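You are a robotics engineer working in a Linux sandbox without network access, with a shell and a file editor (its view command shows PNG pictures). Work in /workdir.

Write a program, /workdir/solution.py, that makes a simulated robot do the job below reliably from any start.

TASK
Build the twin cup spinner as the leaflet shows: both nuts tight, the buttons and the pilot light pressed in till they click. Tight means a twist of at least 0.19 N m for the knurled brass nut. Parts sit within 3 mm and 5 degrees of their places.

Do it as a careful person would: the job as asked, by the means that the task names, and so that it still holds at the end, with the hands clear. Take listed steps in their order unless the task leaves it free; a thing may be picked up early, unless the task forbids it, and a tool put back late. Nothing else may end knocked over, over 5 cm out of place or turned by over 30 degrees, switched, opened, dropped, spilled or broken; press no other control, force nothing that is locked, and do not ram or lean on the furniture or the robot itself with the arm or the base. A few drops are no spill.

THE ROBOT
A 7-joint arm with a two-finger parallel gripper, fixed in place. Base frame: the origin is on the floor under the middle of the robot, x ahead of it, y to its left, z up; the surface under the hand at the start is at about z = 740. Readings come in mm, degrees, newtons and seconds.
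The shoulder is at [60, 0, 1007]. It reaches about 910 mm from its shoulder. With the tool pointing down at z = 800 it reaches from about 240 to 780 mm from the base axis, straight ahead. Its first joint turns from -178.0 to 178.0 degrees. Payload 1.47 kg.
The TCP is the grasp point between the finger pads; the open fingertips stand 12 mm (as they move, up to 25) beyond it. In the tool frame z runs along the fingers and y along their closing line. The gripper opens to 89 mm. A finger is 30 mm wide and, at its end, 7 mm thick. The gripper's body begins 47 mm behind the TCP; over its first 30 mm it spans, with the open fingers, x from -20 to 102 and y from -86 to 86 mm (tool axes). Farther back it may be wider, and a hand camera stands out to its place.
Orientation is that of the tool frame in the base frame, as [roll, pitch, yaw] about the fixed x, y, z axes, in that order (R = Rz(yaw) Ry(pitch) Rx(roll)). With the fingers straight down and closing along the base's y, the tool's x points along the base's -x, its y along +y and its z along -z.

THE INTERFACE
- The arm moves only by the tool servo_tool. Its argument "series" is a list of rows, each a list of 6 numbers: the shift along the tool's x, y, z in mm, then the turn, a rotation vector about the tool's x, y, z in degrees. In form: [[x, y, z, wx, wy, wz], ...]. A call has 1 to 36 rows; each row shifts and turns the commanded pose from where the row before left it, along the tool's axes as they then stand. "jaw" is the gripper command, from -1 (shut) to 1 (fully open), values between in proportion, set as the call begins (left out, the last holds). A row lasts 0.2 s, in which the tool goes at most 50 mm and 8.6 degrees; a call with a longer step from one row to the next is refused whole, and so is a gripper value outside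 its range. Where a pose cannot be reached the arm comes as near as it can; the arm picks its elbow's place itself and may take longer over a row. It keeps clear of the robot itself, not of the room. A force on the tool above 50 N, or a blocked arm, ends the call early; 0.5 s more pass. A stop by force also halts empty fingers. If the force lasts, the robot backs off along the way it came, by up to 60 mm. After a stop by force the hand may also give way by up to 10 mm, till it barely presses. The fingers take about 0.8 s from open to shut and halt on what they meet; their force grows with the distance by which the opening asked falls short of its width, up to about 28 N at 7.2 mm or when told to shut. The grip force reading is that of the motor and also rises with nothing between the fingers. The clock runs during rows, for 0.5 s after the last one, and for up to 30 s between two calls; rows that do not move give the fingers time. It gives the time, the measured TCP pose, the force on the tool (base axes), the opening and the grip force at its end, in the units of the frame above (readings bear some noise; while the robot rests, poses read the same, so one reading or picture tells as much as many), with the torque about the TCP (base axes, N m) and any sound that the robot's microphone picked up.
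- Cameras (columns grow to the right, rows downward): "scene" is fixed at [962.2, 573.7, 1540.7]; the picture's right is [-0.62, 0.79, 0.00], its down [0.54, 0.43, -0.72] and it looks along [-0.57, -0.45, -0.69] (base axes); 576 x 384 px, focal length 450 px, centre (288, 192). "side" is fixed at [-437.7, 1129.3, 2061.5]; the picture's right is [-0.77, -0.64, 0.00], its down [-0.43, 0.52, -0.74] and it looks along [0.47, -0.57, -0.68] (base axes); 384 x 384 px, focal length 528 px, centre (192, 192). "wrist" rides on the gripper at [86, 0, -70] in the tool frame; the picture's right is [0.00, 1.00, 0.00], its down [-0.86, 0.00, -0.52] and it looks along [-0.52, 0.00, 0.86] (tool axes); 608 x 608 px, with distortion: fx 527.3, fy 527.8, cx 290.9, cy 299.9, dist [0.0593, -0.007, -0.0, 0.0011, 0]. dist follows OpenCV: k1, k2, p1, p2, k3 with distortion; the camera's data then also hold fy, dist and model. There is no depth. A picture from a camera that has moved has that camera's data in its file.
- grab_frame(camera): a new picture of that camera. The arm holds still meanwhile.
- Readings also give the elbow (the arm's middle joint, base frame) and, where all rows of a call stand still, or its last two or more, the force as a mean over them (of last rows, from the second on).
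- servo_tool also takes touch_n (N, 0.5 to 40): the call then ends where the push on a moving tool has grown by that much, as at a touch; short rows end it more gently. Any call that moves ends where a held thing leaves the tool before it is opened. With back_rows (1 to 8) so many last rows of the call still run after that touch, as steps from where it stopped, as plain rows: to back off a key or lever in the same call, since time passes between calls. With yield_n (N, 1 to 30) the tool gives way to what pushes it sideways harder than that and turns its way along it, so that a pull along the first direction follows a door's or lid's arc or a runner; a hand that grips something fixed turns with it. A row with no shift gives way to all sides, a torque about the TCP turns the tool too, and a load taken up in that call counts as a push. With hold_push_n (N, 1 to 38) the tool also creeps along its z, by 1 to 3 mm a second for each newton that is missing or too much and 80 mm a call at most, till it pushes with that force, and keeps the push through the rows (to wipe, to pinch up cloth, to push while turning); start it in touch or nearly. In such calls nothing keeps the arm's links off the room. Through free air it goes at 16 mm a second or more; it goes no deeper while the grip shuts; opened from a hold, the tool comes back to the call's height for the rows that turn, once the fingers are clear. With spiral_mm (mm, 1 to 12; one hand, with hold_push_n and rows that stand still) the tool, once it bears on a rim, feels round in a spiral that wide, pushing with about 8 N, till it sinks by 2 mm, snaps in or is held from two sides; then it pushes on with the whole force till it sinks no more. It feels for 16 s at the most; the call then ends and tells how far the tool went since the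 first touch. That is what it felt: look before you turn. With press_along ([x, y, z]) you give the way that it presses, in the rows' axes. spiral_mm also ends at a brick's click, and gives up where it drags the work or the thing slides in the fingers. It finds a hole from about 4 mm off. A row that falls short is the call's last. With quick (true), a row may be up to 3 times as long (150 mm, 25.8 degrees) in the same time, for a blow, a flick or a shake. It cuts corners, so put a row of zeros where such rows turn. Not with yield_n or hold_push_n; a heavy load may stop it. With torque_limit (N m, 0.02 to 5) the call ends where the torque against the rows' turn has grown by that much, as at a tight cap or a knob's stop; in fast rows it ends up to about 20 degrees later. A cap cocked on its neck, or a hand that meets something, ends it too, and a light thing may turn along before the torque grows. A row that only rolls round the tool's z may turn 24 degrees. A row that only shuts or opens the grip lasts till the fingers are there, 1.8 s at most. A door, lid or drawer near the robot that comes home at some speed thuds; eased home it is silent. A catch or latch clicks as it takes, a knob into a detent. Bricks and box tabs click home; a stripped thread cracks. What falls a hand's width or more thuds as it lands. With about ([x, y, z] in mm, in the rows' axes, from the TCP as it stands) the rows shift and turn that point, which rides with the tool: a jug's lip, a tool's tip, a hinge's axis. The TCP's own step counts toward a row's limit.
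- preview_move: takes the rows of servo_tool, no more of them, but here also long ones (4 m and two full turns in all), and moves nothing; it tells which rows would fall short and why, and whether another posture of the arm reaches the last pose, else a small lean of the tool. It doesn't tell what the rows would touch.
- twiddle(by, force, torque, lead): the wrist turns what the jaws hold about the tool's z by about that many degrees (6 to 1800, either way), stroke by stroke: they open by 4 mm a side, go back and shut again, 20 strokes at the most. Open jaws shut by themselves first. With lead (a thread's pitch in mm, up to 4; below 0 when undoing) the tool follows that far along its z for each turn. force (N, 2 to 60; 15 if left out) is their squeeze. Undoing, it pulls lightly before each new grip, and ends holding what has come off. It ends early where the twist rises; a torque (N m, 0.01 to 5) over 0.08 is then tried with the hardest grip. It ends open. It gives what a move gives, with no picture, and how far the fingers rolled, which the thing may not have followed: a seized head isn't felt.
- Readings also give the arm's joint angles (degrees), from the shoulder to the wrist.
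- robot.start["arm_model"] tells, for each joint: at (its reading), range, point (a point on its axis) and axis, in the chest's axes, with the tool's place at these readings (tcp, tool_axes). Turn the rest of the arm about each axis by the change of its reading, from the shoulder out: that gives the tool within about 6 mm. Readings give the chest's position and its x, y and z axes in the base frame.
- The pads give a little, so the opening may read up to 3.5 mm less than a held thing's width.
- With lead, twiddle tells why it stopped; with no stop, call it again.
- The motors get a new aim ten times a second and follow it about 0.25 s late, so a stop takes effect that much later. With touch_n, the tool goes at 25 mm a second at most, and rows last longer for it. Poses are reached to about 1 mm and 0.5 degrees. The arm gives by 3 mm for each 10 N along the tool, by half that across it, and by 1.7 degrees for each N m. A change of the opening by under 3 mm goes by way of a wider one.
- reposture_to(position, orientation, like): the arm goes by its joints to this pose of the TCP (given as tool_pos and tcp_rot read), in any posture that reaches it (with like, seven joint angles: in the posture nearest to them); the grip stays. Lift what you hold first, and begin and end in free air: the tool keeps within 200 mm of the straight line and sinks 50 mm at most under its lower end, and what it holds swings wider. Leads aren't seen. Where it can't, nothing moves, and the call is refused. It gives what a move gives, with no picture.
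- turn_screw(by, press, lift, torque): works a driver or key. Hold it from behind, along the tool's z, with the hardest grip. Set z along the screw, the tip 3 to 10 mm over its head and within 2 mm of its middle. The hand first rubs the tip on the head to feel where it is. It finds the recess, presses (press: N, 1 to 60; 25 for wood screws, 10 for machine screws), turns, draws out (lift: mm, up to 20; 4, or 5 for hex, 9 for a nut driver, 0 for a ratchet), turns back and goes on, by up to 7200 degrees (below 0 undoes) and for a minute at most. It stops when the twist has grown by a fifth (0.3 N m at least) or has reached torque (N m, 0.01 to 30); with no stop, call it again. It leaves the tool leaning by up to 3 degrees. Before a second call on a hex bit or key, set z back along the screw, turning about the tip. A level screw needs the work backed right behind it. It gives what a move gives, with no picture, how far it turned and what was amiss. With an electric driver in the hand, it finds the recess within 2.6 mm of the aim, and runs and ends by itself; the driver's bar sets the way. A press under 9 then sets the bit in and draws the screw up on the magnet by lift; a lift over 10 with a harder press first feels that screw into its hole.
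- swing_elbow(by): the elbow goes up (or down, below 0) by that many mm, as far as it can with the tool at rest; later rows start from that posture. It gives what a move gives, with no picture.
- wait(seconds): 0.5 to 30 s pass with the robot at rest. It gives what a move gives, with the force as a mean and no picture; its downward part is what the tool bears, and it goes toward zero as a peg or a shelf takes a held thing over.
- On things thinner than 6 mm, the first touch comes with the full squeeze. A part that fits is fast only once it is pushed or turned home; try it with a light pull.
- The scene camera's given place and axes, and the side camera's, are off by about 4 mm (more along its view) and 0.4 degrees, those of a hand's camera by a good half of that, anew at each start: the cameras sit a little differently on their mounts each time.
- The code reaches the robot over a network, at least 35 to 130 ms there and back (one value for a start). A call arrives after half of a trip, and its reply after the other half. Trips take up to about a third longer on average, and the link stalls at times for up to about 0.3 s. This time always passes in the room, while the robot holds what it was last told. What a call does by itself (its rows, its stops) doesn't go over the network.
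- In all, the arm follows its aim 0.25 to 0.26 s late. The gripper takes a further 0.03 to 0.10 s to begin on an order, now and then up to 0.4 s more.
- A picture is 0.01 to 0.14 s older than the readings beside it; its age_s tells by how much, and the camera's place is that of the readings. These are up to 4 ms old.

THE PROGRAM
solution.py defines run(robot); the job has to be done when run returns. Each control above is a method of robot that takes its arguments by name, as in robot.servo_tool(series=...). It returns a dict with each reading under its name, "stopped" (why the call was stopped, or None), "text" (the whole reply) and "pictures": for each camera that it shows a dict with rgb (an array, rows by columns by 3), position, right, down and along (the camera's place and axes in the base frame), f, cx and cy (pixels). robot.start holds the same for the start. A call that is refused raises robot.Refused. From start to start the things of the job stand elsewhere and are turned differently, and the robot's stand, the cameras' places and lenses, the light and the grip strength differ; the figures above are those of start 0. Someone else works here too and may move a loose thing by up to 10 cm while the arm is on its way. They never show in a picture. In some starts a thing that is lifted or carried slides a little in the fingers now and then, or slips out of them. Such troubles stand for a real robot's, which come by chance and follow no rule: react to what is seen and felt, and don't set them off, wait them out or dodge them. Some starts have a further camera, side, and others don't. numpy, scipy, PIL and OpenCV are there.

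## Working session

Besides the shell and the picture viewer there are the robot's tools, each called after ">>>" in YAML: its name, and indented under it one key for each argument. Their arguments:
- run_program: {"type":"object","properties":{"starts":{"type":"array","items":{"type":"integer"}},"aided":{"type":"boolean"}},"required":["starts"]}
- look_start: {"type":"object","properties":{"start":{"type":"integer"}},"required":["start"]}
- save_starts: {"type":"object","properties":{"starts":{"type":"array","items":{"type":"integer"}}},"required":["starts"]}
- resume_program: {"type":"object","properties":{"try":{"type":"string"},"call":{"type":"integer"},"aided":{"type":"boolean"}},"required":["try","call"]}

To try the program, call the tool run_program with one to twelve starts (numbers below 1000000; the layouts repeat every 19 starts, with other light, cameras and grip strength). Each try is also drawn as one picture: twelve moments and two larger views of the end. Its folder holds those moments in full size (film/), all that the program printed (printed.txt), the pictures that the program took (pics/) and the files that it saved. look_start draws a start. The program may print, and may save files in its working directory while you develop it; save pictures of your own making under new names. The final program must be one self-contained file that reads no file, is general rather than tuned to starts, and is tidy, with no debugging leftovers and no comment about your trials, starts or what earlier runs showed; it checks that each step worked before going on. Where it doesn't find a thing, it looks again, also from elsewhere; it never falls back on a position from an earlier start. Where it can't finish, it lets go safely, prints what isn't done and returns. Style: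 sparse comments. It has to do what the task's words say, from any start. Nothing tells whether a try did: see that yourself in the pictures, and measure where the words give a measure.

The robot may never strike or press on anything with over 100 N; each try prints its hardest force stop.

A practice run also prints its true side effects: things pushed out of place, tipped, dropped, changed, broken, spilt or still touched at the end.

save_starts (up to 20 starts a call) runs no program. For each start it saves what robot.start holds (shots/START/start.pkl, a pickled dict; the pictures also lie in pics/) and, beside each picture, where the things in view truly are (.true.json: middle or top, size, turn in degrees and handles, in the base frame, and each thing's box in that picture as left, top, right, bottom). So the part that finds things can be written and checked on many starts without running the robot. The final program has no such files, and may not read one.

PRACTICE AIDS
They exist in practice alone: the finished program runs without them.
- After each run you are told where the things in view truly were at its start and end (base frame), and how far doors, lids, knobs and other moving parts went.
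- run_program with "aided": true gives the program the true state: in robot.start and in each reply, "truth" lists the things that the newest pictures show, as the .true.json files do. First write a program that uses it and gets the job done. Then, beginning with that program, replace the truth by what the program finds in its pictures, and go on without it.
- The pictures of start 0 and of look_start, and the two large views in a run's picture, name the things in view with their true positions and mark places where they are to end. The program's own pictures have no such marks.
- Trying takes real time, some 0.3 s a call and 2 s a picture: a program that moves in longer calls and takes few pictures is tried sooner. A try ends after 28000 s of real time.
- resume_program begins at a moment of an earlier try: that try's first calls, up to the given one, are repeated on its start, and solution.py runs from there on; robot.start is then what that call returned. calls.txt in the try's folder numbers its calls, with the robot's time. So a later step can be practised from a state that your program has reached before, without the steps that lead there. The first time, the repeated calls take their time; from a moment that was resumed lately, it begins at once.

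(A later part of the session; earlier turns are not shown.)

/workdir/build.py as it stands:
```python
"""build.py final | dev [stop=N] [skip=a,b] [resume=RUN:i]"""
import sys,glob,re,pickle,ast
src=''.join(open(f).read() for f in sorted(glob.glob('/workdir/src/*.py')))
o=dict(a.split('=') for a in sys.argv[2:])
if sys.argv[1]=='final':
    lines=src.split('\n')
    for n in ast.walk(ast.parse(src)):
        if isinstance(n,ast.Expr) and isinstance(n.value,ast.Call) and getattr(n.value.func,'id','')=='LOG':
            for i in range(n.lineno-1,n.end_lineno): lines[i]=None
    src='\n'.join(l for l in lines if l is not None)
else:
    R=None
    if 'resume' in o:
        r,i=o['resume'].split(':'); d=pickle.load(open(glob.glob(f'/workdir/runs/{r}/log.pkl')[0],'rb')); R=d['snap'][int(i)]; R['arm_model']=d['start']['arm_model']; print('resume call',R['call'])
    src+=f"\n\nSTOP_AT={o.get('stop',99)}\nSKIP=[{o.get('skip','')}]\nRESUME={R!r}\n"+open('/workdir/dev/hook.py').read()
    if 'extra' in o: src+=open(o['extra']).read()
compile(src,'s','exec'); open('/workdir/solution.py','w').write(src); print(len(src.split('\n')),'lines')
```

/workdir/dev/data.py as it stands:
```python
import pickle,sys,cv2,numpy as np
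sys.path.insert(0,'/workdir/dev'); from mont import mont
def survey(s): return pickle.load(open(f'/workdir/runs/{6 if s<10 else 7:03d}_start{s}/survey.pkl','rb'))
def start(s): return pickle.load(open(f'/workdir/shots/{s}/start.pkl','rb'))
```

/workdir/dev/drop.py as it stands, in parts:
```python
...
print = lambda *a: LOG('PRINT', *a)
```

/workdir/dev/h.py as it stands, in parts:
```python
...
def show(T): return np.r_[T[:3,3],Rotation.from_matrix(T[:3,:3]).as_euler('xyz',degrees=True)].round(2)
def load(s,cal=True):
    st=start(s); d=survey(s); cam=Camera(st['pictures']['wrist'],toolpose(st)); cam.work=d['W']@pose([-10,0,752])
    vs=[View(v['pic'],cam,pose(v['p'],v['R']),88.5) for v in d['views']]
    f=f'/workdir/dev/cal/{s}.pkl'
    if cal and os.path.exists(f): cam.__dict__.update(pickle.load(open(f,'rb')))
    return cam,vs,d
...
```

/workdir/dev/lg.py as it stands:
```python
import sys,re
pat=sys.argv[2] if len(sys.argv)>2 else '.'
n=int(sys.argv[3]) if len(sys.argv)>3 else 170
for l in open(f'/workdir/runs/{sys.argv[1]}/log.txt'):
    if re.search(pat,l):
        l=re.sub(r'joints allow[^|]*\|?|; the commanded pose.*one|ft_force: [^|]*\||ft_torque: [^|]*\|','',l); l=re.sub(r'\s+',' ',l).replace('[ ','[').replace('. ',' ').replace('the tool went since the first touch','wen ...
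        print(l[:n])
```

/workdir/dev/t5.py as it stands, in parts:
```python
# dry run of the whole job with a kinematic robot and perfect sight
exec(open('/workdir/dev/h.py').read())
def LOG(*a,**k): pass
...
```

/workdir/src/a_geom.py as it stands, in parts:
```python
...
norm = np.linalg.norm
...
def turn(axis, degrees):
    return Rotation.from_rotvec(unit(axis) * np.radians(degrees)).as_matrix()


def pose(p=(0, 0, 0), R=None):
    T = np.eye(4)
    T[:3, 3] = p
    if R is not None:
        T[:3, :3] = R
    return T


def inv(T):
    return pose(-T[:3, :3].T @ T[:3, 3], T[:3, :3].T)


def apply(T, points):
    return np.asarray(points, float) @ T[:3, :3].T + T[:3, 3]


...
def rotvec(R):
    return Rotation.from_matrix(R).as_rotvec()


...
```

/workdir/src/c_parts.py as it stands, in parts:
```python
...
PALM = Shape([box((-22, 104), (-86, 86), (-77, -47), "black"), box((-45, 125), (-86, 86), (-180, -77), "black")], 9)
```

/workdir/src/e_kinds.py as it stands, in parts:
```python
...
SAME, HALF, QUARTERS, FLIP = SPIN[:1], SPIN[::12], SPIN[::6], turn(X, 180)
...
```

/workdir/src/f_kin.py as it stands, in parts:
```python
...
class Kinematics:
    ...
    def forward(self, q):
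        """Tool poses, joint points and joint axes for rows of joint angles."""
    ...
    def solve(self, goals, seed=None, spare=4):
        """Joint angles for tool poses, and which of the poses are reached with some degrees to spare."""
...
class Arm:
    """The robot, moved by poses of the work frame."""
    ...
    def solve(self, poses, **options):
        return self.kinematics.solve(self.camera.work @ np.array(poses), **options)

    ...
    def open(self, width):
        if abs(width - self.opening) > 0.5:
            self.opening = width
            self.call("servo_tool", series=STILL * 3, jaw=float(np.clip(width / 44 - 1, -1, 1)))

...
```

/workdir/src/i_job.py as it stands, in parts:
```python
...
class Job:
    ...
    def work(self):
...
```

```bash
cd /workdir && cat dev/slips.py; python3 dev/slips.py 10 | cut -c1-220
```

```text
import glob,re,sys
import numpy as np
for f in sorted(glob.glob('/workdir/runs/*/log.txt')):
    run=f.split('/')[-2]
    if int(run[:3])<int(sys.argv[1]): continue
    out=[];n=0;kind="?";w=c=None
    for l in open(f,errors='ignore'):
        m=re.search(r'\] plan ([a-z ]+) (True|False) .*\] ([\d.]+) ([\d.]+) ([\d.]+)',l)
        if m: n+=1;kind=m.group(1);w=m.group(3);c=m.group(5)
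        if 'TROUBLE' in l and ('left the tool' in l or 'not in the fingers' in l): out.append(f'{n}:{kind}/{w}/{c}'+('L' if 'left' in l else 'N'))
        m=re.search(r'inhand \[(.*?)\] \[(.*?)\]',l)
        if m:
            a,b=(np.array(x.split(),float) for x in m.groups())
            if np.linalg.norm(b)>1.8: out.append(f'{n}:{kind[:5]}~{np.linalg.norm(b):.0f}')
    print(run,n,' '.join(out))
010_start0 0 0:?~2
010_start12 0 0:?/None/NoneL
010_start9 0 0:?~2
011_start0 0 
011_start12 0 0:?/None/NoneL 0:?/None/NoneL
011_start2 0 0:?/None/NoneL
011_start9 0 
012_start10 23 
012_start14 16 
012_start16 23 5:hood~4 9:nut~18
012_start17 25 
013_start1 9 5:hood~5
013_start11 32 6:hood/53/0.00L 8:nut/25.20/10.00L 12:nut/25.20/10.00L 14:nut/25.20/10.00N 15:nut/25.20/10.00N 16:nut/25.20/10.00N 17:nut~11 17:nut/25.20/10.00N 18:nut~19 30:drip ~6
013_start14 11 
013_start3 23 
014_start1 28 4:motor/46/16.00L 23:drip pan/54/0.00L 27:foam ~3
014_start13 21 
014_start14 23 
014_start4 22 
014_start5 21 
014_start6 24 
014_start7 22 1:motor~6 2:motor~6 22:foam ~4
014_start8 23 1:motor~3 21:drip ~8
015_start19 33 2:motor/46/16.00L 5:motor/20/60L
015_start21 31 
015_start28 31 1:motor/20/70L 6:motor/20/70L 8:motor/46/5.00L
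015_start30 44 1:motor/46/0.00L 4:motor/20/60L 5:motor~10 6:motor~2 22:nut/25.20/10.00L 35:rolle~8 35:roller/26.80/0.00N
015_start31 21 
015_start33 32 3:motor/46/11.00L 6:motor~5 14:butto~5 25:drip ~4 30:foam ~18 30:foam arm/21.80/0.00N 31:foam arm/21.80/0.00L
015_start34 30 4:spacer tube/14/125L 14:button/21/0.00L
015_start37 29 
016_start31 4 1:hood~2 2:hood~2 3:hood~14
017_start30 1 1:motor~3
018_start22 40 
018_start25 37 5:motor/52/60L 7:motor/46/5.00L 10:motor/46/16.00L 18:hood~5 35:drip pan/54/0.00L
018_start27 32 6:hood~4 29:foam ~4 29:foam ~7 31:foam ~4 32:foam ~4
018_start29 32 13:pilot light/17/0.00L 19:button/21/0.00L
018_start33 27 4:motor/46/16.00L 6:motor~7 18:rolle~11
018_start34 23 6:hood~20 8:hood~8 8:hood~4 9:hood~8
018_start35 31 9:hood~6 9:hood/53/0.00N
018_start37 32 14:pilot~2
```

```bash
cd /workdir && for s in 25 35 29 34; do echo == $s; python3 dev/lg.py 018_start$s 'TROUBLE|DROP|SKIP|shove|plan' 150 | grep -B3 -A1 -E 'not found|no way|could not' | head -40; done
```

```text
== 25
[783|1611s] DROP nut [-210.9 145.2 55.9 -1.7 -31.4 3.3] 
[786|1614s] TROUBLE dropped 
[882|1724s] plan nut True [19 445.9 17 -180 -15 82.4] [83.8 123.9 133.1 180 -15 15 ] 25.20 43.20 5.00 
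[1030|2084s] TROUBLE a nut was not found 
[1116|2184s] TROUBLE a nut was not found 
[1130|2202s] SKIPPED nut 
== 35
[622|1604s] plan nut False [-236.1 145.4 18.8 151.8 -56.8 21.6] [7.7 297.3 28.6 180 15 30 ] 25.20 31.20 15.00 
[632|1620s] DROP nut [-220.8 140.9 27.9 90.3 75 -92.1] 
[635|1623s] TROUBLE dropped 
[800|1810s] TROUBLE a nut was not found 
[887|1909s] TROUBLE a nut was not found 
[900|1931s] SKIPPED nut 
== 29
[130|453s] TROUBLE dropped 
[171|515s] plan motor False [9 404.9 60.4 180 -15 90.8] [20.1 246.4 60.6 180 -15 30 ] 46 64.00 10.00 
[201|565s] plan motor True [15.8 265 68.8 -180 -0 120.1] [60 118 105.1 180 0 0 ] 20 38.00 70 
[235|653s] TROUBLE there is no way to take the motor 
[258|709s] TROUBLE there is no way to take the motor 
[274|741s] SKIPPED motor 
== 34
[88|388s] DROP motor [172.5 342 93.1 -0.2 -0.3 -107.7] 
[91|391s] TROUBLE dropped 
[134|465s] plan motor True [-34.1 469.5 57.3 -180 0 3.4] [24 118 105.1 180 0 0 ] 20 38.00 70 
[163|534s] TROUBLE there is no way to take the motor 
[188|593s] TROUBLE there is no way to take the motor 
[206|629s] SKIPPED motor 
[212|645s] plan spacer tube True [-79.5 320.3 95.3 180 -0 29.8] [84 124 102.1 180 0 15 ] 14 32.00 0.00 
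[223|672s] DROP spacer tube [42.7 200.9 172.7 -0.2 -0 -160.1] 
[226|676s] TROUBLE dropped 
[423|982s] TROUBLE a spacer tube could not be made out 
[445|1018s] plan spacer tube True [-75.7 384.4 95.7 -180 0 42.2] [89.8 122.4 102.1 180 0 -15 ] 14 32.00 6.00 
[564|1210s] TROUBLE the arm fell short 
[594|1241s] TROUBLE the arm fell short 
[769|1493s] TROUBLE there is no way to take the spacer tube 
[792|1535s] TROUBLE there is no way to take the spacer tube 
[808|1559s] SKIPPED spacer tube 
--
[1085|2049s] DROP nut [11.8 362.6 34.8 -0.2 -0.1 -153.3] 
[1088|2051s] TROUBLE dropped 
[1129|2101s] plan nut True [11.5 362.8 28.3 -180 -0 25.2] [84 124 132.5 180 0 -15 ] 25.20 43.20 0.00 
[1202|2414s] TROUBLE there is no way to take the nut 
[1224|2447s] TROUBLE there is no way to take the nut 
[1239|2470s] SKIPPED nut 
```

```bash
cd /workdir && python3 dev/lg.py 018_start34 '.' 200 | awk -F'[][|]' '$2>=1180 && $2<=1225'; echo; python3 dev/lg.py 018_start34 '.' 260 | awk -F'[][|]' '$2>=545 && $2<=600'; echo; python3 dev/lg.py 018_start22 '.' 260 | grep -B4 -A1 'fell short' | head -50
```

```text
[1195|2400s] board [-0 -0.3 0 0 -0 0 ] 0.73 0.71 
[1195|2401s] placed nut [-0.06 -0.16 -0.18] [0.25 0.22] 0.79 [301, 302, 303, 304] 
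[1195|2401s] ==== place 6 nut robot time 2062.50 [45.3, 22.4, 2.8, 80.9, -1.2, 76.8, 28.7] 
[1202|2409s] inspect nut [93.3 431.4 -2.9 1.3 -27.7 -89.3] 0.71 15.99 [305, 306] 
[1202|2414s] PRINT Trying again: there is no way to take the nut 
[1202|2414s] TROUBLE there is no way to take the nut 
[1217|2433s] board [-0.1 -0 -0 0 -0 0 ] 0.79 0.78 
[1217|2433s] ==== place 6 nut robot time 2102.20 [39.1, 22.3, 0.0, 83.6, -0.1, 74.1, 28.1] 
[1224|2441s] inspect nut [93.3 431.5 -3.2 3.4 -27 -92.6] 0.72 13.74 [311, 312] 
[1224|2447s] PRINT Trying again: there is no way to take the nut 
[1224|2447s] TROUBLE there is no way to take the nut 

[548|1179s] spot spacer tube [((0.4), [-190.0, 341.0, 7.0]), ((0.38), [-162.0, 235.0, 47.0])] 
[556|1199s] inspect spacer tube [-192.1 340.8 6.1 -93.1 -83 -176.9] 0.28 99.00 [157, 158] 
[559|1202s] inspect spacer tube [-188.9 340.1 3.1 90 -90 0 ] 0.30 99.00 [157, 158, 159] 
[562|1207s] inspect spacer tube [-188.7 340.5 2.7 90 -90 0 ] 0.29 99.00 [157, 158, 159, 160] 
[563|1207s] refused [76.7, 19.5, 2.3, 102.2, 10.8, 67.7, 45.9] 
[564|1210s] PRINT Trying again: the arm fell short 
[564|1210s] TROUBLE the arm fell short 
[570|1216s] ==== place 3 spacer tube robot time 881.90 [57.7, 6.0, 61.2, 152.5, -89.2, 65.8, 143.7] 
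[571|1216s] refused [57.7, 6.0, 61.2, 152.5, -89.2, 65.8, 143.7] 
[579|1224s] inspect spacer tube [-188.2 339.7 4.5 -0.1 -90 90.1] 0.36 99.00 [161, 162] 
[582|1228s] inspect spacer tube [-188.2 339.6 4.6 -90 -75 179.9] 0.33 99.00 [161, 162, 163] 
[585|1231s] inspect spacer tube [-189.9 339.5 1.9 -87.7 -81.4 177.8] 0.00 99.00 [161, 162, 163, 164] 
[593|1239s] refused [84.8, -10.3, -1.9, 117.6, -0.5, 72.8, 145.2] 
[594|1241s] PRINT Trying again: the arm fell short 
[594|1241s] TROUBLE the arm fell short 

[785|2051s] ==== place 8 button robot time 1546.70 [81.8, -29.6, -1.0, 168.0, -16.6, 31.4, -131.0] 
[791|2057s] inspect button [-215 123.1 -1.7 -180 0 -127 ] 0.58 99.00 [159, 160] 
[791|2062s] plan button False [-227.9 128.3 16 -180 -60 -22 ] [-111.6 290 29.5 180 15 0 ] 21 31.00 9.00 
[795|2066s] refused [89.8, -15.5, 3.4, 150.3, -25.1, 67.8, 90.2] 
[796|2067s] PRINT Trying again: the arm fell short 
[796|2067s] TROUBLE the arm fell short 
[802|2072s] ==== place 8 button robot time 1576.80 [172.2, -32.5, -51.4, 153.5, -58.3, 95.2, 134.3] 
[803|2072s] refused [172.2, -32.5, -51.4, 153.5, -58.3, 95.2, 134.3] 
[804|2073s] PRINT Trying again: the arm fell short 
[804|2073s] TROUBLE the arm fell short 
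[810|2078s] ==== place 8 button robot time 1586.30 [174.5, -33.6, -53.1, 153.2, -58.8, 96.6, 135.2] 
[811|2078s] refused [174.5, -33.6, -53.1, 153.2, -58.8, 96.6, 135.2] 
[813|2079s] refused [158.4, -13.2, -40.0, 142.3, -49.3, 88.5, 144.2] 
[814|2080s] PRINT Trying again: the arm fell short 
[814|2080s] TROUBLE the arm fell short 
[820|2085s] ==== place 8 button robot time 1599.20 [173.1, -3.1, -55.0, 136.1, -42.7, 84.9, 147.0] 
[828|2093s] inspect button [-215 123.1 -1.8 -180 -0 -21.2] 0.61 99.00 [161, 162] 
[828|2101s] plan button False [-228 128.1 15.8 -180 -60 -21.2] [-111.6 290 29.5 180 15 0 ] 21 31.00 9.00 
[830|2104s] refused [68.5, -29.8, 2.0, 168.2, 17.4, 31.4, 131.0] 
[831|2106s] PRINT Trying again: the arm fell short 
[831|2106s] TROUBLE the arm fell short 
[837|2112s] ==== place 8 button robot time 1627.50 [65.8, -2.4, 45.8, 162.3, -56.0, 55.3, 156.8] 
```

```bash
cd /workdir && python3 dev/lg.py 018_start22 '.' 260 | awk -F'[][|]' '$2>=828 && $2<=900'; sed -n '790,800p' runs/018_start22/calls.txt | cut -c1-400; grep -c refused runs/01[2-8]*/log.txt | grep -v ':0'; cat dev/t16.py
```

```text
[828|2093s] inspect button [-215 123.1 -1.8 -180 -0 -21.2] 0.61 99.00 [161, 162] 
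[828|2101s] plan button False [-228 128.1 15.8 -180 -60 -21.2] [-111.6 290 29.5 180 15 0 ] 21 31.00 9.00 
[830|2104s] refused [68.5, -29.8, 2.0, 168.2, 17.4, 31.4, 131.0] 
[831|2106s] PRINT Trying again: the arm fell short 
[831|2106s] TROUBLE the arm fell short 
[837|2112s] ==== place 8 button robot time 1627.50 [65.8, -2.4, 45.8, 162.3, -56.0, 55.3, 156.8] 
[844|2119s] inspect button [-215.3 123.2 -2 -180 -0 -9.1] 0.65 99.00 [163, 164] 
[844|2122s] plan button False [-227.4 125.2 18.5 180 30 170.9] [-139.4 281.7 28.7 180 -45 30 ] 21 39.00 125 
[848|2127s] pregrasp [-0.1 -0.1 -0.3 -0 -0 0 ] 0.59 [165] 
[850|2130s] closed 21.60 21 [0.7 0.4 -1.1 0.1 -0.1 -0.1] [-0.4, -0.8, 1.2] 
[853|2135s] inhand [-0.1 -0.6 0 ] [-0.11 0.02 -0.29] 0.58 21.60 [166] 
[855|2137s] refused [75.9, -17.1, 4.4, 168.3, -72.3, 20.3, -68.2] 
[859|2145s] inhand [-0 -0.4 0 ] [0.1 -0.02 -0.15] 0.63 21.60 [167] 
[866|2154s] lower [-0.94 0.38 0.32] [0.2, -1.7, 0.8] True 
[868|2156s] ==== place 8 button robot time 1678.40 [69.4, 4.7, 18.5, 145.4, -145.6, 18.4, 154.9] 
[875|2163s] inspect button [-126.2 285.6 11 -0.1 -90 -150.6] 0.58 99.00 [168, 169] 
[875|2172s] plan button False [-116.5 291 30.2 -180 15 29.3] [-140.6 286.8 28.2 172.2 -60.3 22.2] 21 39.00 5.00 
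[879|2177s] pregrasp [0.2 -0 -0.1 0.4 0 0 ] 0.62 [170] 
[881|2180s] closed 21.40 21 [0.4 -0.2 -0.2 -0 0.2 -0.2] [0.3, 0.4, 0.0] 
[884|2186s] inhand [0 -0.5 0 ] [0.01 0.01 -0.3 ] 0.60 21.40 [171] 
[889|2194s] inhand [-0 0.4 -0 ] [0.2 0.02 -0.1 ] 0.64 21.40 [172] 
[894|2201s] lower [-0.4 -0.09 0.34] [-0.2, -0.3, 1.2] True 
[896|2204s] ==== place 8 button robot time 1725.50 [97.1, 10.6, 8.1, 150.2, -122.5, 50.1, 156.0] 
790 1555.2 s grab_frame
791 1561.1 s servo_tool
792 1562.2 s servo_tool
793 1564.0 s reposture_to
794 1566.1 s servo_tool
795 1567.7 s wait
796 1570.9 s servo_tool
797 1572.5 s wait
798 1574.0 s servo_tool
799 1575.6 s wait
800 1576.8 s servo_tool
runs/012_start14/log.txt:1
runs/012_start16/log.txt:2
runs/012_start17/log.txt:1
runs/013_start1/log.txt:3
runs/013_start11/log.txt:3
runs/013_start14/log.txt:1
runs/014_start1/log.txt:1
runs/014_start14/log.txt:1
runs/014_start6/log.txt:2
runs/014_start7/log.txt:1
runs/014_start8/log.txt:1
runs/015_start21/log.txt:1
runs/015_start28/log.txt:5
runs/015_start31/log.txt:1
runs/015_start33/log.txt:1
runs/018_start22/log.txt:7
runs/018_start25/log.txt:3
runs/018_start27/log.txt:1
runs/018_start33/log.txt:2
runs/018_start34/log.txt:3
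# dry run from a logged state with a given part pose
import sys; A=sys.argv[1:]; sys.argv=['x']
exec(open('/workdir/dev/t5.py').read())
L,job=restore(A[0],int(A[1])); mock(job)
place=job.undone[0]; part=min((p for p in job.loose if p.kind is place.kind),key=lambda p:p.T is not None)
v=np.array(A[2:],float); part.T=pose(v[:3],Rotation.from_euler('xyz',v[3:],degrees=True).as_matrix())
print(job.arm.shoulder, solve(job,place,8)[1])
```

```bash
cd /workdir && for r in runs/01[4-8]*/; do n=$(basename $r); python3 dev/lg.py $n 'refused|plan|====|TROUBLE|inspect|inhand|placed|board' 150 | grep -B1 -A1 refused | sed "s/^/$n /" | cut -c1-150; done | grep -v -- '--' | head -90; python3 - <<'EOF'
import pickle
d=pickle.load(open('/workdir/runs/018_start22/log.pkl','rb'))
print(d['start']['arm_model']['range'])
EOF
```

```text
014_start1 [509|1597s] inhand [0 0.2 0 ] [0.39 0.11 -0.06] 0.82 24.90 [103] 
014_start1 [511|1602s] refused [60.0, -15.6, 0.1, 157.3, -24.6, 34.2, -95.9] 
014_start1 [515|1616s] inhand [0 0 0.] [-0.04 -0.01 -0.51] 0.80 24.90 [104] 
014_start14 [170|630s] inhand [-0 -0.2 0.1] [0.19 0.04 0.11] 0.76 45.90 [42] 
014_start14 [172|635s] refused [94.3, 56.5, 1.7, 37.4, -15.5, 91.6, -69.4] 
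014_start14 [176|649s] inhand [-0 0.2 0.1] [0.17 -0.02 -0.22] 0.60 45.90 [43] 
014_start6 [119|461s] inhand [-0 0.6 -0 ] [-0.15 -0.01 0.58] 0.61 45.90 [31] 
014_start6 [121|465s] refused [74.3, 60.0, 0.6, 50.3, -28.0, 51.2, -120.0] 
014_start6 [125|482s] inhand [-0.1 -0.2 -0.2] [0.04 0 -0.02] 0.59 45.90 [32] 
014_start6 [335|964s] inhand [0 0.5 0 ] [0.68 -0.04 -0.3 ] 0.81 25.00 [72] 
014_start6 [337|967s] refused [79.1, -8.4, -3.9, 149.0, -3.6, 36.3, -146.1] 
014_start6 [341|982s] inhand [0 0.6 0 ] [0.45 0.01 -0.34] 0.73 25.00 [73] 
014_start7 [345|1217s] inhand [-0 -0.3 -0 ] [0.49 -0.19 0.14] 0.73 24.20 [65] 
014_start7 [347|1219s] refused [70.8, -22.1, -1.7, 169.4, -36.4, 30.1, -149.0] 
014_start7 [351|1233s] inhand [-0 0.1 -0 ] [-0.08 -0.01 -0.01] 0.94 24.20 [66] 
014_start8 [542|1989s] inhand [0 0.5 0 ] [0.04 -0.04 0.02] 0.62 21.90 [94] 
014_start8 [544|1993s] refused [51.2, 48.5, -0.1, 66.1, 5.6, 52.1, 86.1] 
014_start8 [548|2006s] inhand [0 1.2 0 ] [-0.38 -0.06 0.31] 0.75 21.90 [95] 
015_start21 [187|532s] inhand [-0.1 0.3 -0 ] [-0.01 0.26 -0.12] 0.78 46.20 [46] 
015_start21 [189|534s] refused [1.3, -12.5, -5.6, 140.0, 36.0, 37.5, 104.9] 
015_start21 [194|545s] inhand [-0 -0.4 -0.1] [-0.36 -0.02 0.33] 0.61 46.20 [47] 
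015_start28 [185|482s] inhand [-0.1 0.3 -0.1] [-0.34 0.03 0.33] 0.71 45.60 [50] 
015_start28 [187|484s] refused [12.8, 21.5, 59.1, 117.8, 122.6, -22.6, -28.4] 
015_start28 [188|486s] TROUBLE the arm fell short 
015_start28 [190|487s] refused [22.4, 81.2, 100.2, 30.2, 96.7, -89.0, -117.5] 
015_start28 [200|503s] ==== place 0 motor robot time 325.10 [-14.7, 70.9, 108.2, 139.7, 82.2, -72.1, -7.3] 
015_start28 [521|1157s] inhand [0.2 0.1 -0 ] [-0.11 0.1 0.11] 0.71 46.00 [134] 
015_start28 [523|1160s] refused [9.4, 1.6, -11.6, 130.7, 25.4, 20.8, 141.2] 
015_start28 [524|1165s] TROUBLE stopped in row 36: the held thing left the tool 
015_start28 [1077|2440s] ==== place 9 button robot time 2179.50 [62.4, 32.4, 4.0, 77.9, -2.2, 69.8, 1.1] 
015_start28 [1084|2445s] refused [82.9, 37.4, -0.3, 105.4, -1.4, -10.9, 1.3] 
015_start28 [1088|2449s] inspect button [95.1 407.1 10.7 0 -0 -8.4] 0.74 99.00 [250, 251] 
015_start28 [1209|2616s] inhand [-0.1 -0.2 -0.1] [0.13 0.16 0.21] 0.53 21.60 [275] 
015_start28 [1211|2618s] refused [88.4, 19.5, -3.4, 128.4, -61.3, 5.7, -107.9] 
015_start28 [1215|2625s] inhand [-0 -0.9 -0 ] [-0.34 -0.05 0.65] 0.76 21.60 [276] 
015_start31 [167|462s] inhand [0.1 -0.3 0 ] [-0.25 -0.05 0.01] 0.76 45.70 [44] 
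015_start31 [169|464s] refused [83.2, 20.5, 6.9, 95.6, -33.6, 48.8, -111.3] 
015_start31 [174|474s] inhand [-0 0.1 0.1] [0.13 -0.01 -0.06] 0.67 45.70 [45] 
015_start33 [321|667s] inhand [0 -0.2 -0 ] [-0.03 -0.03 0.17] 0.80 46.00 [80] 
015_start33 [323|669s] refused [94.3, 55.1, 1.8, 39.7, -15.4, 90.7, -69.0] 
015_start33 [327|680s] inhand [-0 0.2 0 ] [0.07 -0.02 -0.19] 0.67 46.00 [81] 
018_start22 [587|1564s] inhand [0 -0.5 0 ] [0.46 0.07 -0.66] 0.81 24.40 [127] 
018_start22 [589|1568s] refused [76.2, 57.1, 4.5, 59.2, 20.2, 41.5, -61.3] 
018_start22 [593|1580s] inhand [-0 0.4 -0 ] [0 -0.07 0.06] 0.80 24.40 [128] 
018_start22 [791|2062s] plan button False [-227.9 128.3 16 -180 -60 -22 ] [-111.6 290 29.5 180 15 0 ] 21 31.00 9.00 
018_start22 [795|2066s] refused [89.8, -15.5, 3.4, 150.3, -25.1, 67.8, 90.2] 
018_start22 [796|2067s] TROUBLE the arm fell short 
018_start22 [802|2072s] ==== place 8 button robot time 1576.80 [172.2, -32.5, -51.4, 153.5, -58.3, 95.2, 134.3] 
018_start22 [803|2072s] refused [172.2, -32.5, -51.4, 153.5, -58.3, 95.2, 134.3] 
018_start22 [804|2073s] TROUBLE the arm fell short 
018_start22 [810|2078s] ==== place 8 button robot time 1586.30 [174.5, -33.6, -53.1, 153.2, -58.8, 96.6, 135.2] 
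018_start22 [811|2078s] refused [174.5, -33.6, -53.1, 153.2, -58.8, 96.6, 135.2] 
018_start22 [813|2079s] refused [158.4, -13.2, -40.0, 142.3, -49.3, 88.5, 144.2] 
018_start22 [814|2080s] TROUBLE the arm fell short 
018_start22 [828|2101s] plan button False [-228 128.1 15.8 -180 -60 -21.2] [-111.6 290 29.5 180 15 0 ] 21 31.00 9.00 
018_start22 [830|2104s] refused [68.5, -29.8, 2.0, 168.2, 17.4, 31.4, 131.0] 
018_start22 [831|2106s] TROUBLE the arm fell short 
018_start22 [853|2135s] inhand [-0.1 -0.6 0 ] [-0.11 0.02 -0.29] 0.58 21.60 [166] 
018_start22 [855|2137s] refused [75.9, -17.1, 4.4, 168.3, -72.3, 20.3, -68.2] 
018_start22 [859|2145s] inhand [-0 -0.4 0 ] [0.1 -0.02 -0.15] 0.63 21.60 [167] 
018_start25 [114|427s] inhand [-0 0.7 -0.2] [-0.12 -0.14 0.26] 0.62 46.00 [31] 
018_start25 [116|431s] refused [74.4, 60.4, 0.5, 49.5, -27.8, 51.8, -119.7] 
018_start25 [120|444s] inhand [-0 -0.3 -0 ] [0.04 -0.02 -0.07] 0.56 46.00 [32] 
018_start25 [404|937s] inhand [0 -0.1 0.1] [0.11 -0.18 0.1 ] 0.76 20.20 [96] 
018_start25 [406|941s] refused [78.5, 12.3, -0.2, 129.1, -52.0, 20.2, -100.2] 
018_start25 [410|952s] inhand [0.1 -0.4 0 ] [-0.07 0 0.04] 0.75 20.20 [97] 
018_start25 [542|1175s] inhand [-0.2 -0.4 -0 ] [-0.36 -0.07 0.27] 0.74 19.90 [125] 
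018_start25 [544|1179s] refused [83.5, 16.6, 0.9, 128.5, -115.5, 37.9, 143.4] 
018_start25 [548|1191s] inhand [-0 -0.2 0 ] [-0.04 -0.02 -0 ] 0.72 19.90 [126] 
018_start27 [2023|4713s] ==== place 17 drip pan robot time 3512.70 [-20.0, -43.1, -0.9, 167.6, 61.2, 46.3, -100.8] 
018_start27 [2024|4715s] refused [-20.0, -43.1, -0.9, 167.6, 61.2, 46.3, -100.8] 
018_start27 [2030|4724s] inspect drip pan [-42.9 -86.2 14 -0 -0 -89.8] 0.16 23.54 [516, 517] 
018_start33 [286|712s] inhand [0 -0.3 -0.1] [0 -0.09 0.18] 0.80 45.90 [69] 
018_start33 [288|715s] refused [94.3, 55.0, 2.1, 39.7, -15.7, 90.7, -68.6] 
018_start33 [292|731s] inhand [0 -1.2 0 ] [0.12 0.02 6.7 ] 0.63 45.90 [70] 
018_start33 [374|872s] inhand [-0.3 -0.3 0.1] [0.1 0.06 -0.26] 0.58 13.70 [89] 
018_start33 [376|875s] refused [64.0, 42.7, -1.4, 57.8, 15.7, 75.1, 105.2] 
018_start33 [380|888s] inhand [0 0.2 -0 ] [0.37 -0.04 -0.22] 0.81 13.70 [90] 
018_start34 [562|1207s] inspect spacer tube [-188.7 340.5 2.7 90 -90 0 ] 0.29 99.00 [157, 158, 159, 160] 
018_start34 [563|1207s] refused [76.7, 19.5, 2.3, 102.2, 10.8, 67.7, 45.9] 
018_start34 [564|1210s] TROUBLE the arm fell short 
018_start34 [570|1216s] ==== place 3 spacer tube robot time 881.90 [57.7, 6.0, 61.2, 152.5, -89.2, 65.8, 143.7] 
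018_start34 [571|1216s] refused [57.7, 6.0, 61.2, 152.5, -89.2, 65.8, 143.7] 
018_start34 [579|1224s] inspect spacer tube [-188.2 339.7 4.5 -0.1 -90 90.1] 0.36 99.00 [161, 162] 
018_start34 [585|1231s] inspect spacer tube [-189.9 339.5 1.9 -87.7 -81.4 177.8] 0.00 99.00 [161, 162, 163, 164] 
018_start34 [593|1239s] refused [84.8, -10.3, -1.9, 117.6, -0.5, 72.8, 145.2] 
018_start34 [594|1241s] TROUBLE the arm fell short 
[[-175.0, 175.0], [-116.0, 118.0], [-175.0, 175.0], [-3.0, 181.0], [-175.0, 175.0], [-95.0, 178.0], [-175.0, 175.0]]
```

```bash
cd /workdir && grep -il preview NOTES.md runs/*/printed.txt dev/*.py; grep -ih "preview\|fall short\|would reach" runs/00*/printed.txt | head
```

```text
{'stopped': None, 'text': 'would fall short: row 2 (row 2: joint 1 at its end (1 is at the shoulder); short by 409.0 mm and 0.0 degrees; no clear posture reaches the last pose from here)', 'would fall short': 'row 2 (row 2: joint 1 at its end (1 is at the shoulder); short by 409.0 mm and 0.0 degrees; no clear posture reaches the last pose from here)', 'truth': [{'name': 'motor hood', 'centre': [547.0, 498.0, 798.0], 'size': [53.0, 200.0, 98.0], 'yaw': -21.0, 'tilt': 5, 'foot_top_z': [740.0, 857.0]}, {'name': 'gear motor', 'centre': [338.0, 518.0, 766.0], 'size': [76.0, 46.0, 52.0], 'yaw': -179.0, 'tilt': 0, 'foot_top_z': [740.0, 792.0]}, {'name': 'spacer tube', 'centre': [410.0, 430.0, 799.0], 'size': [14.0, 13.0, 94.0], 'yaw': -90.0, 'tilt': 0, 'foot_top_z': [752.0, 846.0]}, {'name': 'roller post', 'centre': [330.0, 70.0, 775.0], 'size': [10.0, 42.0, 46.0], 'yaw': -90.0, 'tilt': 0, 'foot_top_z': [752.0, 798.0]}, {'name': 'roller', 'centre': [435.0, -145.0, 766.0], 'size': [18.0, 18.0, 27.0], 'yaw': -154.0, 'tilt': 90, 'foot_top_z': [757.0, 775.0]}, {'name': 'roller', 'centre':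 [435.0, -205.0, 766.0], 'size': [18.0, 18.0, 27.0], 'yaw': -154.0, 'tilt': 90, 'foot_top_z': [757.0, 775.0]}, {'name': 'drip pan', 'centre': [301.0, -182.0, 760.0], 'size': [80.0, 54.0, 16.0], 'yaw': -1.0, 'tilt': 0, 'foot_top_z': [752.0, 768.0]}, {'name': 'orange foam arm', 'centre': [585.0, -235.0, 782.0], 'size': [47.0, 47.0, 210.0], 'yaw': 90.0, 'tilt': 90, 'foot_top_z': [758.0, 806.0]}, {'name': 'gear motor', 'centre': [305.0, 435.0, 778.0], 'size': [76.0, 46.0, 52.0], 'yaw': -66.0, 'tilt': 0, 'foot_top_z': [752.0, 804.0]}, {'name': 'spacer tube', 'centre': [410.0, 370.0, 799.0], 'size': [14.0, 13.0, 94.0], 'yaw': -90.0, 'tilt': 0, 'foot_top_z': [752.0, 846.0]}, {'name': 'roller post', 'centre': [330.0, 0.0, 775.0], 'size': [10.0, 42.0, 46.0], 'yaw': -90.0, 'tilt': 0, 'foot_top_z': [752.0, 798.0]}, {'name': 'roller', 'centre': [435.0, -265.0, 766.0], 'size': [18.0, 18.0, 27.0], 'yaw': -154.0, 'tilt': 90, 'foot_top_z': [757.0, 775.0]}, {'name': 'roller', 'centre': [435.0, -325.0, 766.0], 'size': [18.0, 18.0, 27.0], 'yaw': -154.0, 'tilt': 90, 'foot_top_z': [757.0, 775.0]}, {'name': 'drip pan', 'centre': [326.0, -346.0, 760.0], 'size': [80.0, 54.0, 16.0], 'yaw': -54.0, 'tilt': 0, 'foot_top_z': [752.0, 768.0]}, {'name': 'orange foam arm', 'centre': [505.0, -235.0, 782.0], 'size': [47.0, 47.0, 210.0], 'yaw': 90.0, 'tilt': 90, 'foot_top_z': [758.0, 806.0]}, {'name': 'knurled brass nut', 'centre': [647.0, 306.0, 747.0], 'size': [25.0, 25.0, 14.0], 'yaw': 119.0, 'tilt': 0, 'foot_top_z': [740.0, 754.0]}], 'pictures': {}}
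```

```bash
cd /workdir && cat > dev/prev.py <<'EOF'

def run(robot):
    arm = Arm(robot); rng = np.random.default_rng(0); out = []
    print(robot.preview_move(series=[[0, 0, -10, 0, 0, 0]]))
    for k in range(2500):
        r, z, pitch, roll, yaw = rng.uniform(230, 420), rng.uniform(770, 1050), rng.uniform(-75, 20), rng.uniform(-30, 30), rng.uniform(-180, 180)
        T = pose((r, 0, z), turn(X, roll) @ turn(Y, pitch) @ turn(Z, yaw) @ FLIP)
        T = pose(R=turn(Z, rng.uniform(-40, 70))) @ T
        q, ok = arm.kinematics.solve([T])
        if not ok[0] or np.degrees(q[0, 3]) < 135: continue
        D = inv(arm.measured) @ T
        res = robot.preview_move(series=[[*D[:3, 3].tolist(), *np.degrees(rotvec(D[:3, :3])).tolist()]])
        out.append((T, q[0], res['text']))
        if len(out) > 450: break
    pickle.dump((out, {k: v for k, v in robot.start.items() if k != 'pictures'}), open('prev.pkl', 'wb'))
EOF
python3 build.py dev extra=dev/prev.py
```

```text
2022 lines
```

>>> run_program:
  starts: [22]
  aided: true

```text
start 22: the program ran to its end; ended at 52 s after 452 calls; force stops 0; side effects: none; picture: runs/019_start22/film.png
truly, at the start (base frame, mm): motor hood middle [235.0, 543.0, 801.0], turned -45.0 degrees; gear motor middle [-33.0, 599.0, 766.0], turned 130.0 degrees; spacer tube middle [57.0, 594.0, 799.0], turned -45.0 degrees; roller post middle [255.0, 283.0, 775.0], turned -45.0 degrees; roller middle [481.0, 205.0, 766.0], turned -120.0 degrees; roller middle [523.0, 163.0, 766.0], turned -120.0 degrees; drip pan middle [390.0, 129.0, 760.0], turned -45.0 degrees; orange foam arm middle [651.0, 247.0, 782.0], turned 135.0 degrees; gear motor middle [103.0, 634.0, 778.0], turned 47.0 degrees; spacer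 tube middle [99.0, 552.0, 799.0], turned -45.0 degrees; roller post middle [304.0, 233.0, 775.0], turned -45.0 degrees; roller middle [566.0, 120.0, 766.0], turned -120.0 degrees; roller middle [608.0, 78.0, 766.0], turned -120.0 degrees; drip pan middle [684.0, 25.0, 754.0], turned 96.0 degrees; orange foam arm middle [594.0, 191.0, 782.0], turned 135.0 degrees; knurled brass nut middle [170.0, 778.0, 750.0], turned 25.0 degrees
truly, at the end (base frame, mm): motor hood middle [235.0, 543.0, 801.0], turned -45.0 degrees; gear motor middle [-33.0, 599.0, 766.0], turned 130.0 degrees; spacer tube middle [57.0, 594.0, 799.0], turned -45.0 degrees; roller post middle [255.0, 283.0, 775.0], turned -45.0 degrees; roller middle [481.0, 205.0, 766.0], turned -120.0 degrees; roller middle [523.0, 163.0, 766.0], turned -120.0 degrees; drip pan middle [390.0, 129.0, 760.0], turned -45.0 degrees; orange foam arm middle [651.0, 247.0, 782.0], turned 135.0 degrees; gear motor middle [103.0, 634.0, 778.0], turned 47.0 degrees; spacer tube middle [99.0, 552.0, 799.0], turned -45.0 degrees; roller post middle [304.0, 233.0, 775.0], turned -45.0 degrees; roller middle [566.0, 120.0, 766.0], turned -120.0 degrees; roller middle [608.0, 78.0, 766.0], turned -120.0 degrees; drip pan middle [684.0, 25.0, 754.0], turned 96.0 degrees; orange foam arm middle [594.0, 191.0, 782.0], turned 135.0 degrees; knurled brass nut middle [170.0, 778.0, 750.0], turned 25.0 degrees
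{'stopped': None, 'text': 'every row is in reach', 'every row is in reach': '', 'truth': [{'name': 'motor hood', 'centre': [235.0, 543.0, 801.0], 'size': [53.0, 200.0, 98.0], 'yaw': -45.0, 'tilt': 0, 'foot_top_z': [752.0, 849.0]}, {'name': 'gear motor', 'centre': [-33.0, 599.0, 766.0], 'size': [76.0, 46.0, 52.0], 'yaw': 130.0, 'tilt': 0, 'foot_top_z': [740.0, 792.0]}, {'name': 'spacer tube', 'centre': [57.0, 594.0, 799.0], 'size': [14.0, 13.0, 94.0], 'yaw': -45.0, 'tilt': 0, 'foot_top_z': [752.0, 846.0]}, {'name': 'roller post', 'centre': [255.0, 283.0, 775.0], 'size': [10.0, 42.0, 46.0], 'yaw': -45.0, 'tilt': 0, 'foot_top_z': [752.0, 798.0]}, {'name': 'roller', 'centre': [481.0, 205.0, 766.0], 'size': [18.0, 18.0, 27.0], 'yaw': -120.0, 'tilt': 90, 'foot_top_z': [757.0, 775.0]}, {'name': 'roller', 'centre': [523.0, 163.0, 766.0], 'size': [18.0, 18.0, 27.0], 'yaw': -120.0, 'tilt': 90, 'foot_top_z': [757.0, 775.0]}, {'name': 'drip pan', 'centre': [390.0, 129.0, 760.0], 'size': [80.0, 54.0, 16.0], 'yaw': -45.0, 'tilt': 0, 'foot_top_z': [752.0, 768.0]}, {'name': 'orange foam arm', 'centre': [651.0, 247.0, 782.0], 'size': [47.0, 47.0, 210.0], 'yaw': 135.0, 'tilt': 90, 'foot_top_z': [758.0, 806.0]}, {'name': 'gear motor', 'centre': [103.0, 634.0, 778.0], 'size': [76.0, 46.0, 52.0], 'yaw': 47.0, 'tilt': 0, 'foot_top_z': [752.0, 804.0]}, {'name': 'spacer tube', 'centre': [99.0, 552.0, 799.0], 'size': [14.0, 13.0, 94.0], 'yaw': -45.0, 'tilt': 0, 'foot_top_z': [752.0, 846.0]}, {'name': 'roller post', 'centre': [304.0, 233.0, 775.0], 'size': [10.0, 42.0, 46.0], 'yaw': -45.0, 'tilt': 0, 'foot_top_z': [752.0, 798.0]}, {'name': 'roller', 'centre': [566.0, 120.0, 766.0], 'size': [18.0, 18.0, 27.0], 'yaw': -120.0, 'tilt': 90, 'foot_top_z': [757.0, 775.0]}, {'name': 'roller', 'centre': [608.0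, 78.0, 766.0], 'size': [18.0, 18.0, 27.0], 'yaw': -120.0, 'tilt': 90, 'foot_top_z': [757.0, 775.0]}, {'name': 'drip pan', 'centre': [684.0, 25.0, 754.0], 'size': [80.0, 54.0, 16.0], 'yaw': 96.0, 'tilt': 7, 'foot_top_z': [740.0, 768.0]}, {'name': 'orange foam arm', 'centre': [594.0, 191.0, 782.0], 'size': [47.0, 47.0, 210.0], 'yaw': 135.0, 'tilt': 90, 'foot_top_z': [758.0, 806.0]}, {'name': 'knurled brass nut', 'centre': [170.0, 778.0, 750.0], 'size': [25.0, 25.0, 14.0], 'yaw': 25.0, 'tilt': 32, 'foot_top_z': [735.0, 764.0]}], 'pictures': {}}
```

```bash
cd /workdir && cat > dev/t19.py <<'EOF'
exec(open('/workdir/dev/h.py').read())
import re,collections
out,st=pickle.load(open('runs/019_start22/prev.pkl','rb'))
K=Kinematics(st)
print(collections.Counter(re.sub(r'-?[\d.]+','N',t)[:230] for _,_,t in out).most_common(20))
rows=[]
for T,q,t in out:
    _,p,_=K.forward(q[None]); w=p[0,5]; 
    cl=apply(T,PALM.cloud)
    rows.append([ 'no clear posture' in t, 'short' in t, norm(w[:2]), w[2], np.degrees(q[3]), norm(cl[:,:2],axis=1).min(), norm(w-p[0,1])])
rows=np.array(rows,float)
for r in rows[np.argsort(rows[:,2])][:130:2]: print(r)
print(rows[rows[:,0]>0].max(0))
EOF
python3 dev/t19.py
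```

```text
[('every row is in reach', 293), ('would fall short: row N (row N: joint N, N at its end (N is at the shoulder); short by N mm and N degrees; another posture of the arm reaches the last pose)', 81), ("would fall short: row N (row N: the arm would meet the robot's body; short by N mm and N degrees; another posture of the arm reaches the last pose)", 53), ('would fall short: row N (row N: joint N at its end (N is at the shoulder); short by N mm and N degrees; another posture of the arm reaches the last pose)', 16), ("would fall short: row N (row N: the arm would meet the robot's body; short by N mm and N degrees; no clear posture reaches the last pose from here; it does with the tool turned by [N, N, N] degrees about the base axes)", 5), ('would fall short: row N (row N: joint N, N at its end (N is at the shoulder); short by N mm and N degrees; no clear posture reaches the last pose from here; it does with the tool turned by [N, N, N] degrees about the base axes)', 2), ('would fall short: row N (row N: joint N at its end (N is at the shoulder); short by N mm and N degrees; no clear posture reaches the last pose from here; it does with the tool turned by [N, N, N] degrees about the base axes)', 1)]
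[   1.      1.     31.62 1153.87  177.89   25.87  149.97]
[   1.      1.     57.75 1156.67  177.81   45.11  150.37]
[   0.      0.     62.75 1184.52  172.58  123.14  177.48]
[   0.      0.     67.73 1173.68  174.64   92.3   166.77]
[   0.      0.     71.81 1200.77  166.7    98.4   207.99]
[   0.      0.     75.5  1161.88  176.16  106.24  158.89]
[   0.      1.     83.96 1159.79  176.19   87.17  158.74]
[   0.      0.     86.94 1152.27  178.24  112.21  148.18]
[  1.     1.    92.72 904.15 178.75  77.34 145.55]
[   0.      0.    101.55 1141.16  178.64  109.62  146.15]
[   0.      0.    104.62 1153.06  177.35  134.2   152.77]
[   0.      1.    104.68 1171.5   173.95  155.54  170.37]
[   0.      0.    108.91 1214.01  165.44   61.47  214.53]
[   1.      1.    110.99 1191.17  169.96   55.3   191.07]
[   0.      0.    114.35 1231.09  162.13   55.    231.6 ]
[   0.      1.    117.91 1164.04  174.3   125.58  168.55]
[   0.      0.    119.79 1182.12  171.02  143.66  185.55]
[   0.      0.    121.88 1164.25  174.2    69.95  169.08]
[   0.      0.    124.07 1146.73  176.42  118.3   157.55]
[   0.      1.    125.66 1083.88  178.66  117.34  146.04]
[   0.      1.    128.84 1235.01  160.73  131.89  238.79]
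[   0.      1.    134.04 1144.03  176.08  171.41  159.31]
[   0.      1.    136.43 1193.09  167.86  156.98  201.97]
[   0.      0.    138.6  1183.11  168.05  146.64  201.01]
[   0.      1.    139.67 1129.87  175.49   90.17  162.38]
[   0.      0.    143.53 1190.59  167.79  126.88  202.33]
[   0.      0.    144.52 1225.46  161.5   148.78  234.83]
[   0.      1.    145.37 1180.79  169.06  160.49  195.73]
[   0.      1.    146.74 1185.28  168.2   168.81  200.19]
[   0.      0.    148.17 1201.92  165.4    87.51  214.73]
[   0.      0.    153.36 1133.92  172.76  208.56  176.52]
[   0.      1.    155.55 1113.95  177.1    96.12  154.08]
[   0.      0.    156.15 1137.27  174.36  118.09  168.22]
[   0.      1.    157.44 1159.53  170.06  218.38  190.56]
[   0.      0.    158.01 1218.41  160.77  109.59  238.61]
[   0.      0.    158.99 1167.46  170.41  161.5   188.74]
[   0.      1.    160.47 1258.88  153.73  163.72  274.37]
[   0.      0.    160.73 1238.31  151.97  179.39  283.22]
[   0.      0.    161.2  1025.13  178.62  121.8   146.22]
[   0.      0.    161.77 1245.34  156.6   115.72  259.88]
[   0.      1.    162.88 1119.81  176.75  165.69  155.89]
[   0.      0.    164.55 1225.29  157.62  175.21  254.7 ]
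[   0.      0.    165.59 1139.2   171.25  183.58  184.39]
[   0.      0.    167.86 1199.5   163.    222.    227.1 ]
[   0.      0.    168.93 1093.91  173.74  144.52  171.45]
[   0.      0.    170.05 1225.77  155.4   102.02  265.93]
[   0.      0.    170.72 1228.73  157.41  146.84  255.77]
[   0.      0.    171.71 1005.3   177.86  193.49  150.16]
[   0.      1.    172.85 1133.44  173.96  154.12  170.29]
[   0.      0.    174.85 1246.56  152.65  162.87  279.81]
[   0.      0.    175.12 1030.31  178.63  168.47  146.19]
[   0.      0.    177.18 1133.    166.97  175.56  206.59]
[   0.      0.    177.75 1233.62  157.18  224.56  256.9 ]
[   0.      1.    178.1  1177.35  165.94  112.94  211.95]
[   0.      0.    178.26 1153.92  163.47  183.81  224.7 ]
[   0.      1.    178.58 1022.93  175.61  122.21  161.78]
[   0.      0.    179.41 1125.73  174.32  166.76  168.44]
[   0.      0.    180.86 1143.44  166.99  214.5   206.48]
[   0.      1.    181.07 1073.42  178.64  167.51  146.14]
[   0.      0.    182.09 1273.58  146.92  218.01  308.22]
[   0.      0.    183.31 1106.95  172.44  214.78  178.18]
[   0.      0.    183.61 1151.08  168.76  191.83  197.3 ]
[  0.     1.   184.25 974.08 178.41 104.84 147.31]
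[   0.      0.    185.29 1103.77  174.85  228.3   165.67]
[   0.      0.    186.09 1040.88  170.72  146.48  187.13]
[   1.      1.    226.48 1191.17  179.15  202.98  191.07]
```

```bash
cd /workdir; grep -ih "refused" runs/0*/printed.txt runs/0*/log.txt | grep -v '\] refused \[' | sed 's/^\[[^]]*\]//' | sed 's/[0-9.]\+/N/g' | sort | uniq -c | sort -rn | cut -c1-420 | head
```

```text
      9 Trying again: reposture_to was refused: it found no way there; nothing moved
      9  TROUBLE reposture_to was refused: it found no way there; nothing moved 
      1 
```

```bash
cd /workdir && cat >> dev/t19.py <<'EOF'
print('infeasible'); 
for (T,q,t),r in zip(out,rows):
    if r[0]: print(show(T),np.degrees(q).round(),r)
L=Log('018_start22')
T=L.cam.work@pose((-227.9,128.3,16),Rotation.from_euler('xyz',[-180,-60,-22],degrees=True).as_matrix())
for G in (T,T@pose(-50*Z),pose(100*Z)@T@pose(-50*Z)):
    q,ok=K.solve([G]); _,p,_=K.forward(q); w=p[0,5]; cl=apply(G,PALM.cloud)
    print(show(G),np.degrees(q).round(),ok,norm(w[:2]),w[2],norm(cl[:,:2],axis=1).min())
EOF
python3 dev/t19.py | tail -13
```

```text
[   1.      1.    226.48 1191.17  179.15  202.98  191.07]
infeasible
[306.72 155.47 777.92 145.8  -39.7   45.23] [  51.   -8.    3.  174. -114.   43.  129.] [  1.     1.   212.66 991.1  173.61 183.22 172.13]
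[ 203.87  134.26 1026.68 -149.73   59.09 -125.33] [160. -99.   7. 178. -54. 139. -92.] [   1.      1.     31.62 1153.87  177.89   25.87  149.97]
[ 224.06 -159.88  771.23 -108.45   31.06 -126.14] [-115.   26.   -2.  179.   97.   76.  -83.] [  1.     1.    92.72 904.15 178.75  77.34 145.55]
[ 355.26 -169.53  773.4  -169.44  -60.49  -20.1 ] [ -46.    5.   -4.  170.  136.   58. -170.] [  1.     1.   226.48 959.19 170.33 202.98 189.13]
[ 216.92 -114.46  989.29 -155.89   22.15  153.45] [   5.  -84.    1.  170.  -31.   88. -145.] [   1.      1.    110.99 1191.17  169.96   55.3   191.07]
[289.27 124.42 772.43 113.7  -30.15 104.94] [ -77.  106.    7.  177.  -60.  -81. -166.] [  1.     1.   103.58 880.48 177.31 113.02 152.99]
[238.86   8.75 886.08 153.91   0.85 160.28] [-31. -70.  -0. 179.  26.  77. 161.] [   1.      1.    146.59 1117.38  179.15   94.59  143.53]
[ 247.79   -4.06  984.36 -120.93  -28.77  -80.49] [ 170. -107.    6.  178.  -18.  172. -148.] [   1.      1.     57.75 1156.67  177.81   45.11  150.37]
[129.96 311.59 768.04 180.   -60.    22.97] [[111.  12.  -0. 158. -87.  60. 169.]] [ True] 231.43529078728275 956.0545693717816 163.680380659686
[ 90.09 294.7  793.04 180.   -60.    22.97] [[121.   6.  -0. 160. -74.  63. 164.]] [ True] 216.5641066132034 979.715915790941 151.75238040270514
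[ 90.09 294.7  893.04 180.   -60.    22.97] [[124. -19.  -0. 163. -64.  72. 143.]] [ True] 190.71454161543286 1068.7241308619987 151.75238040270514
```

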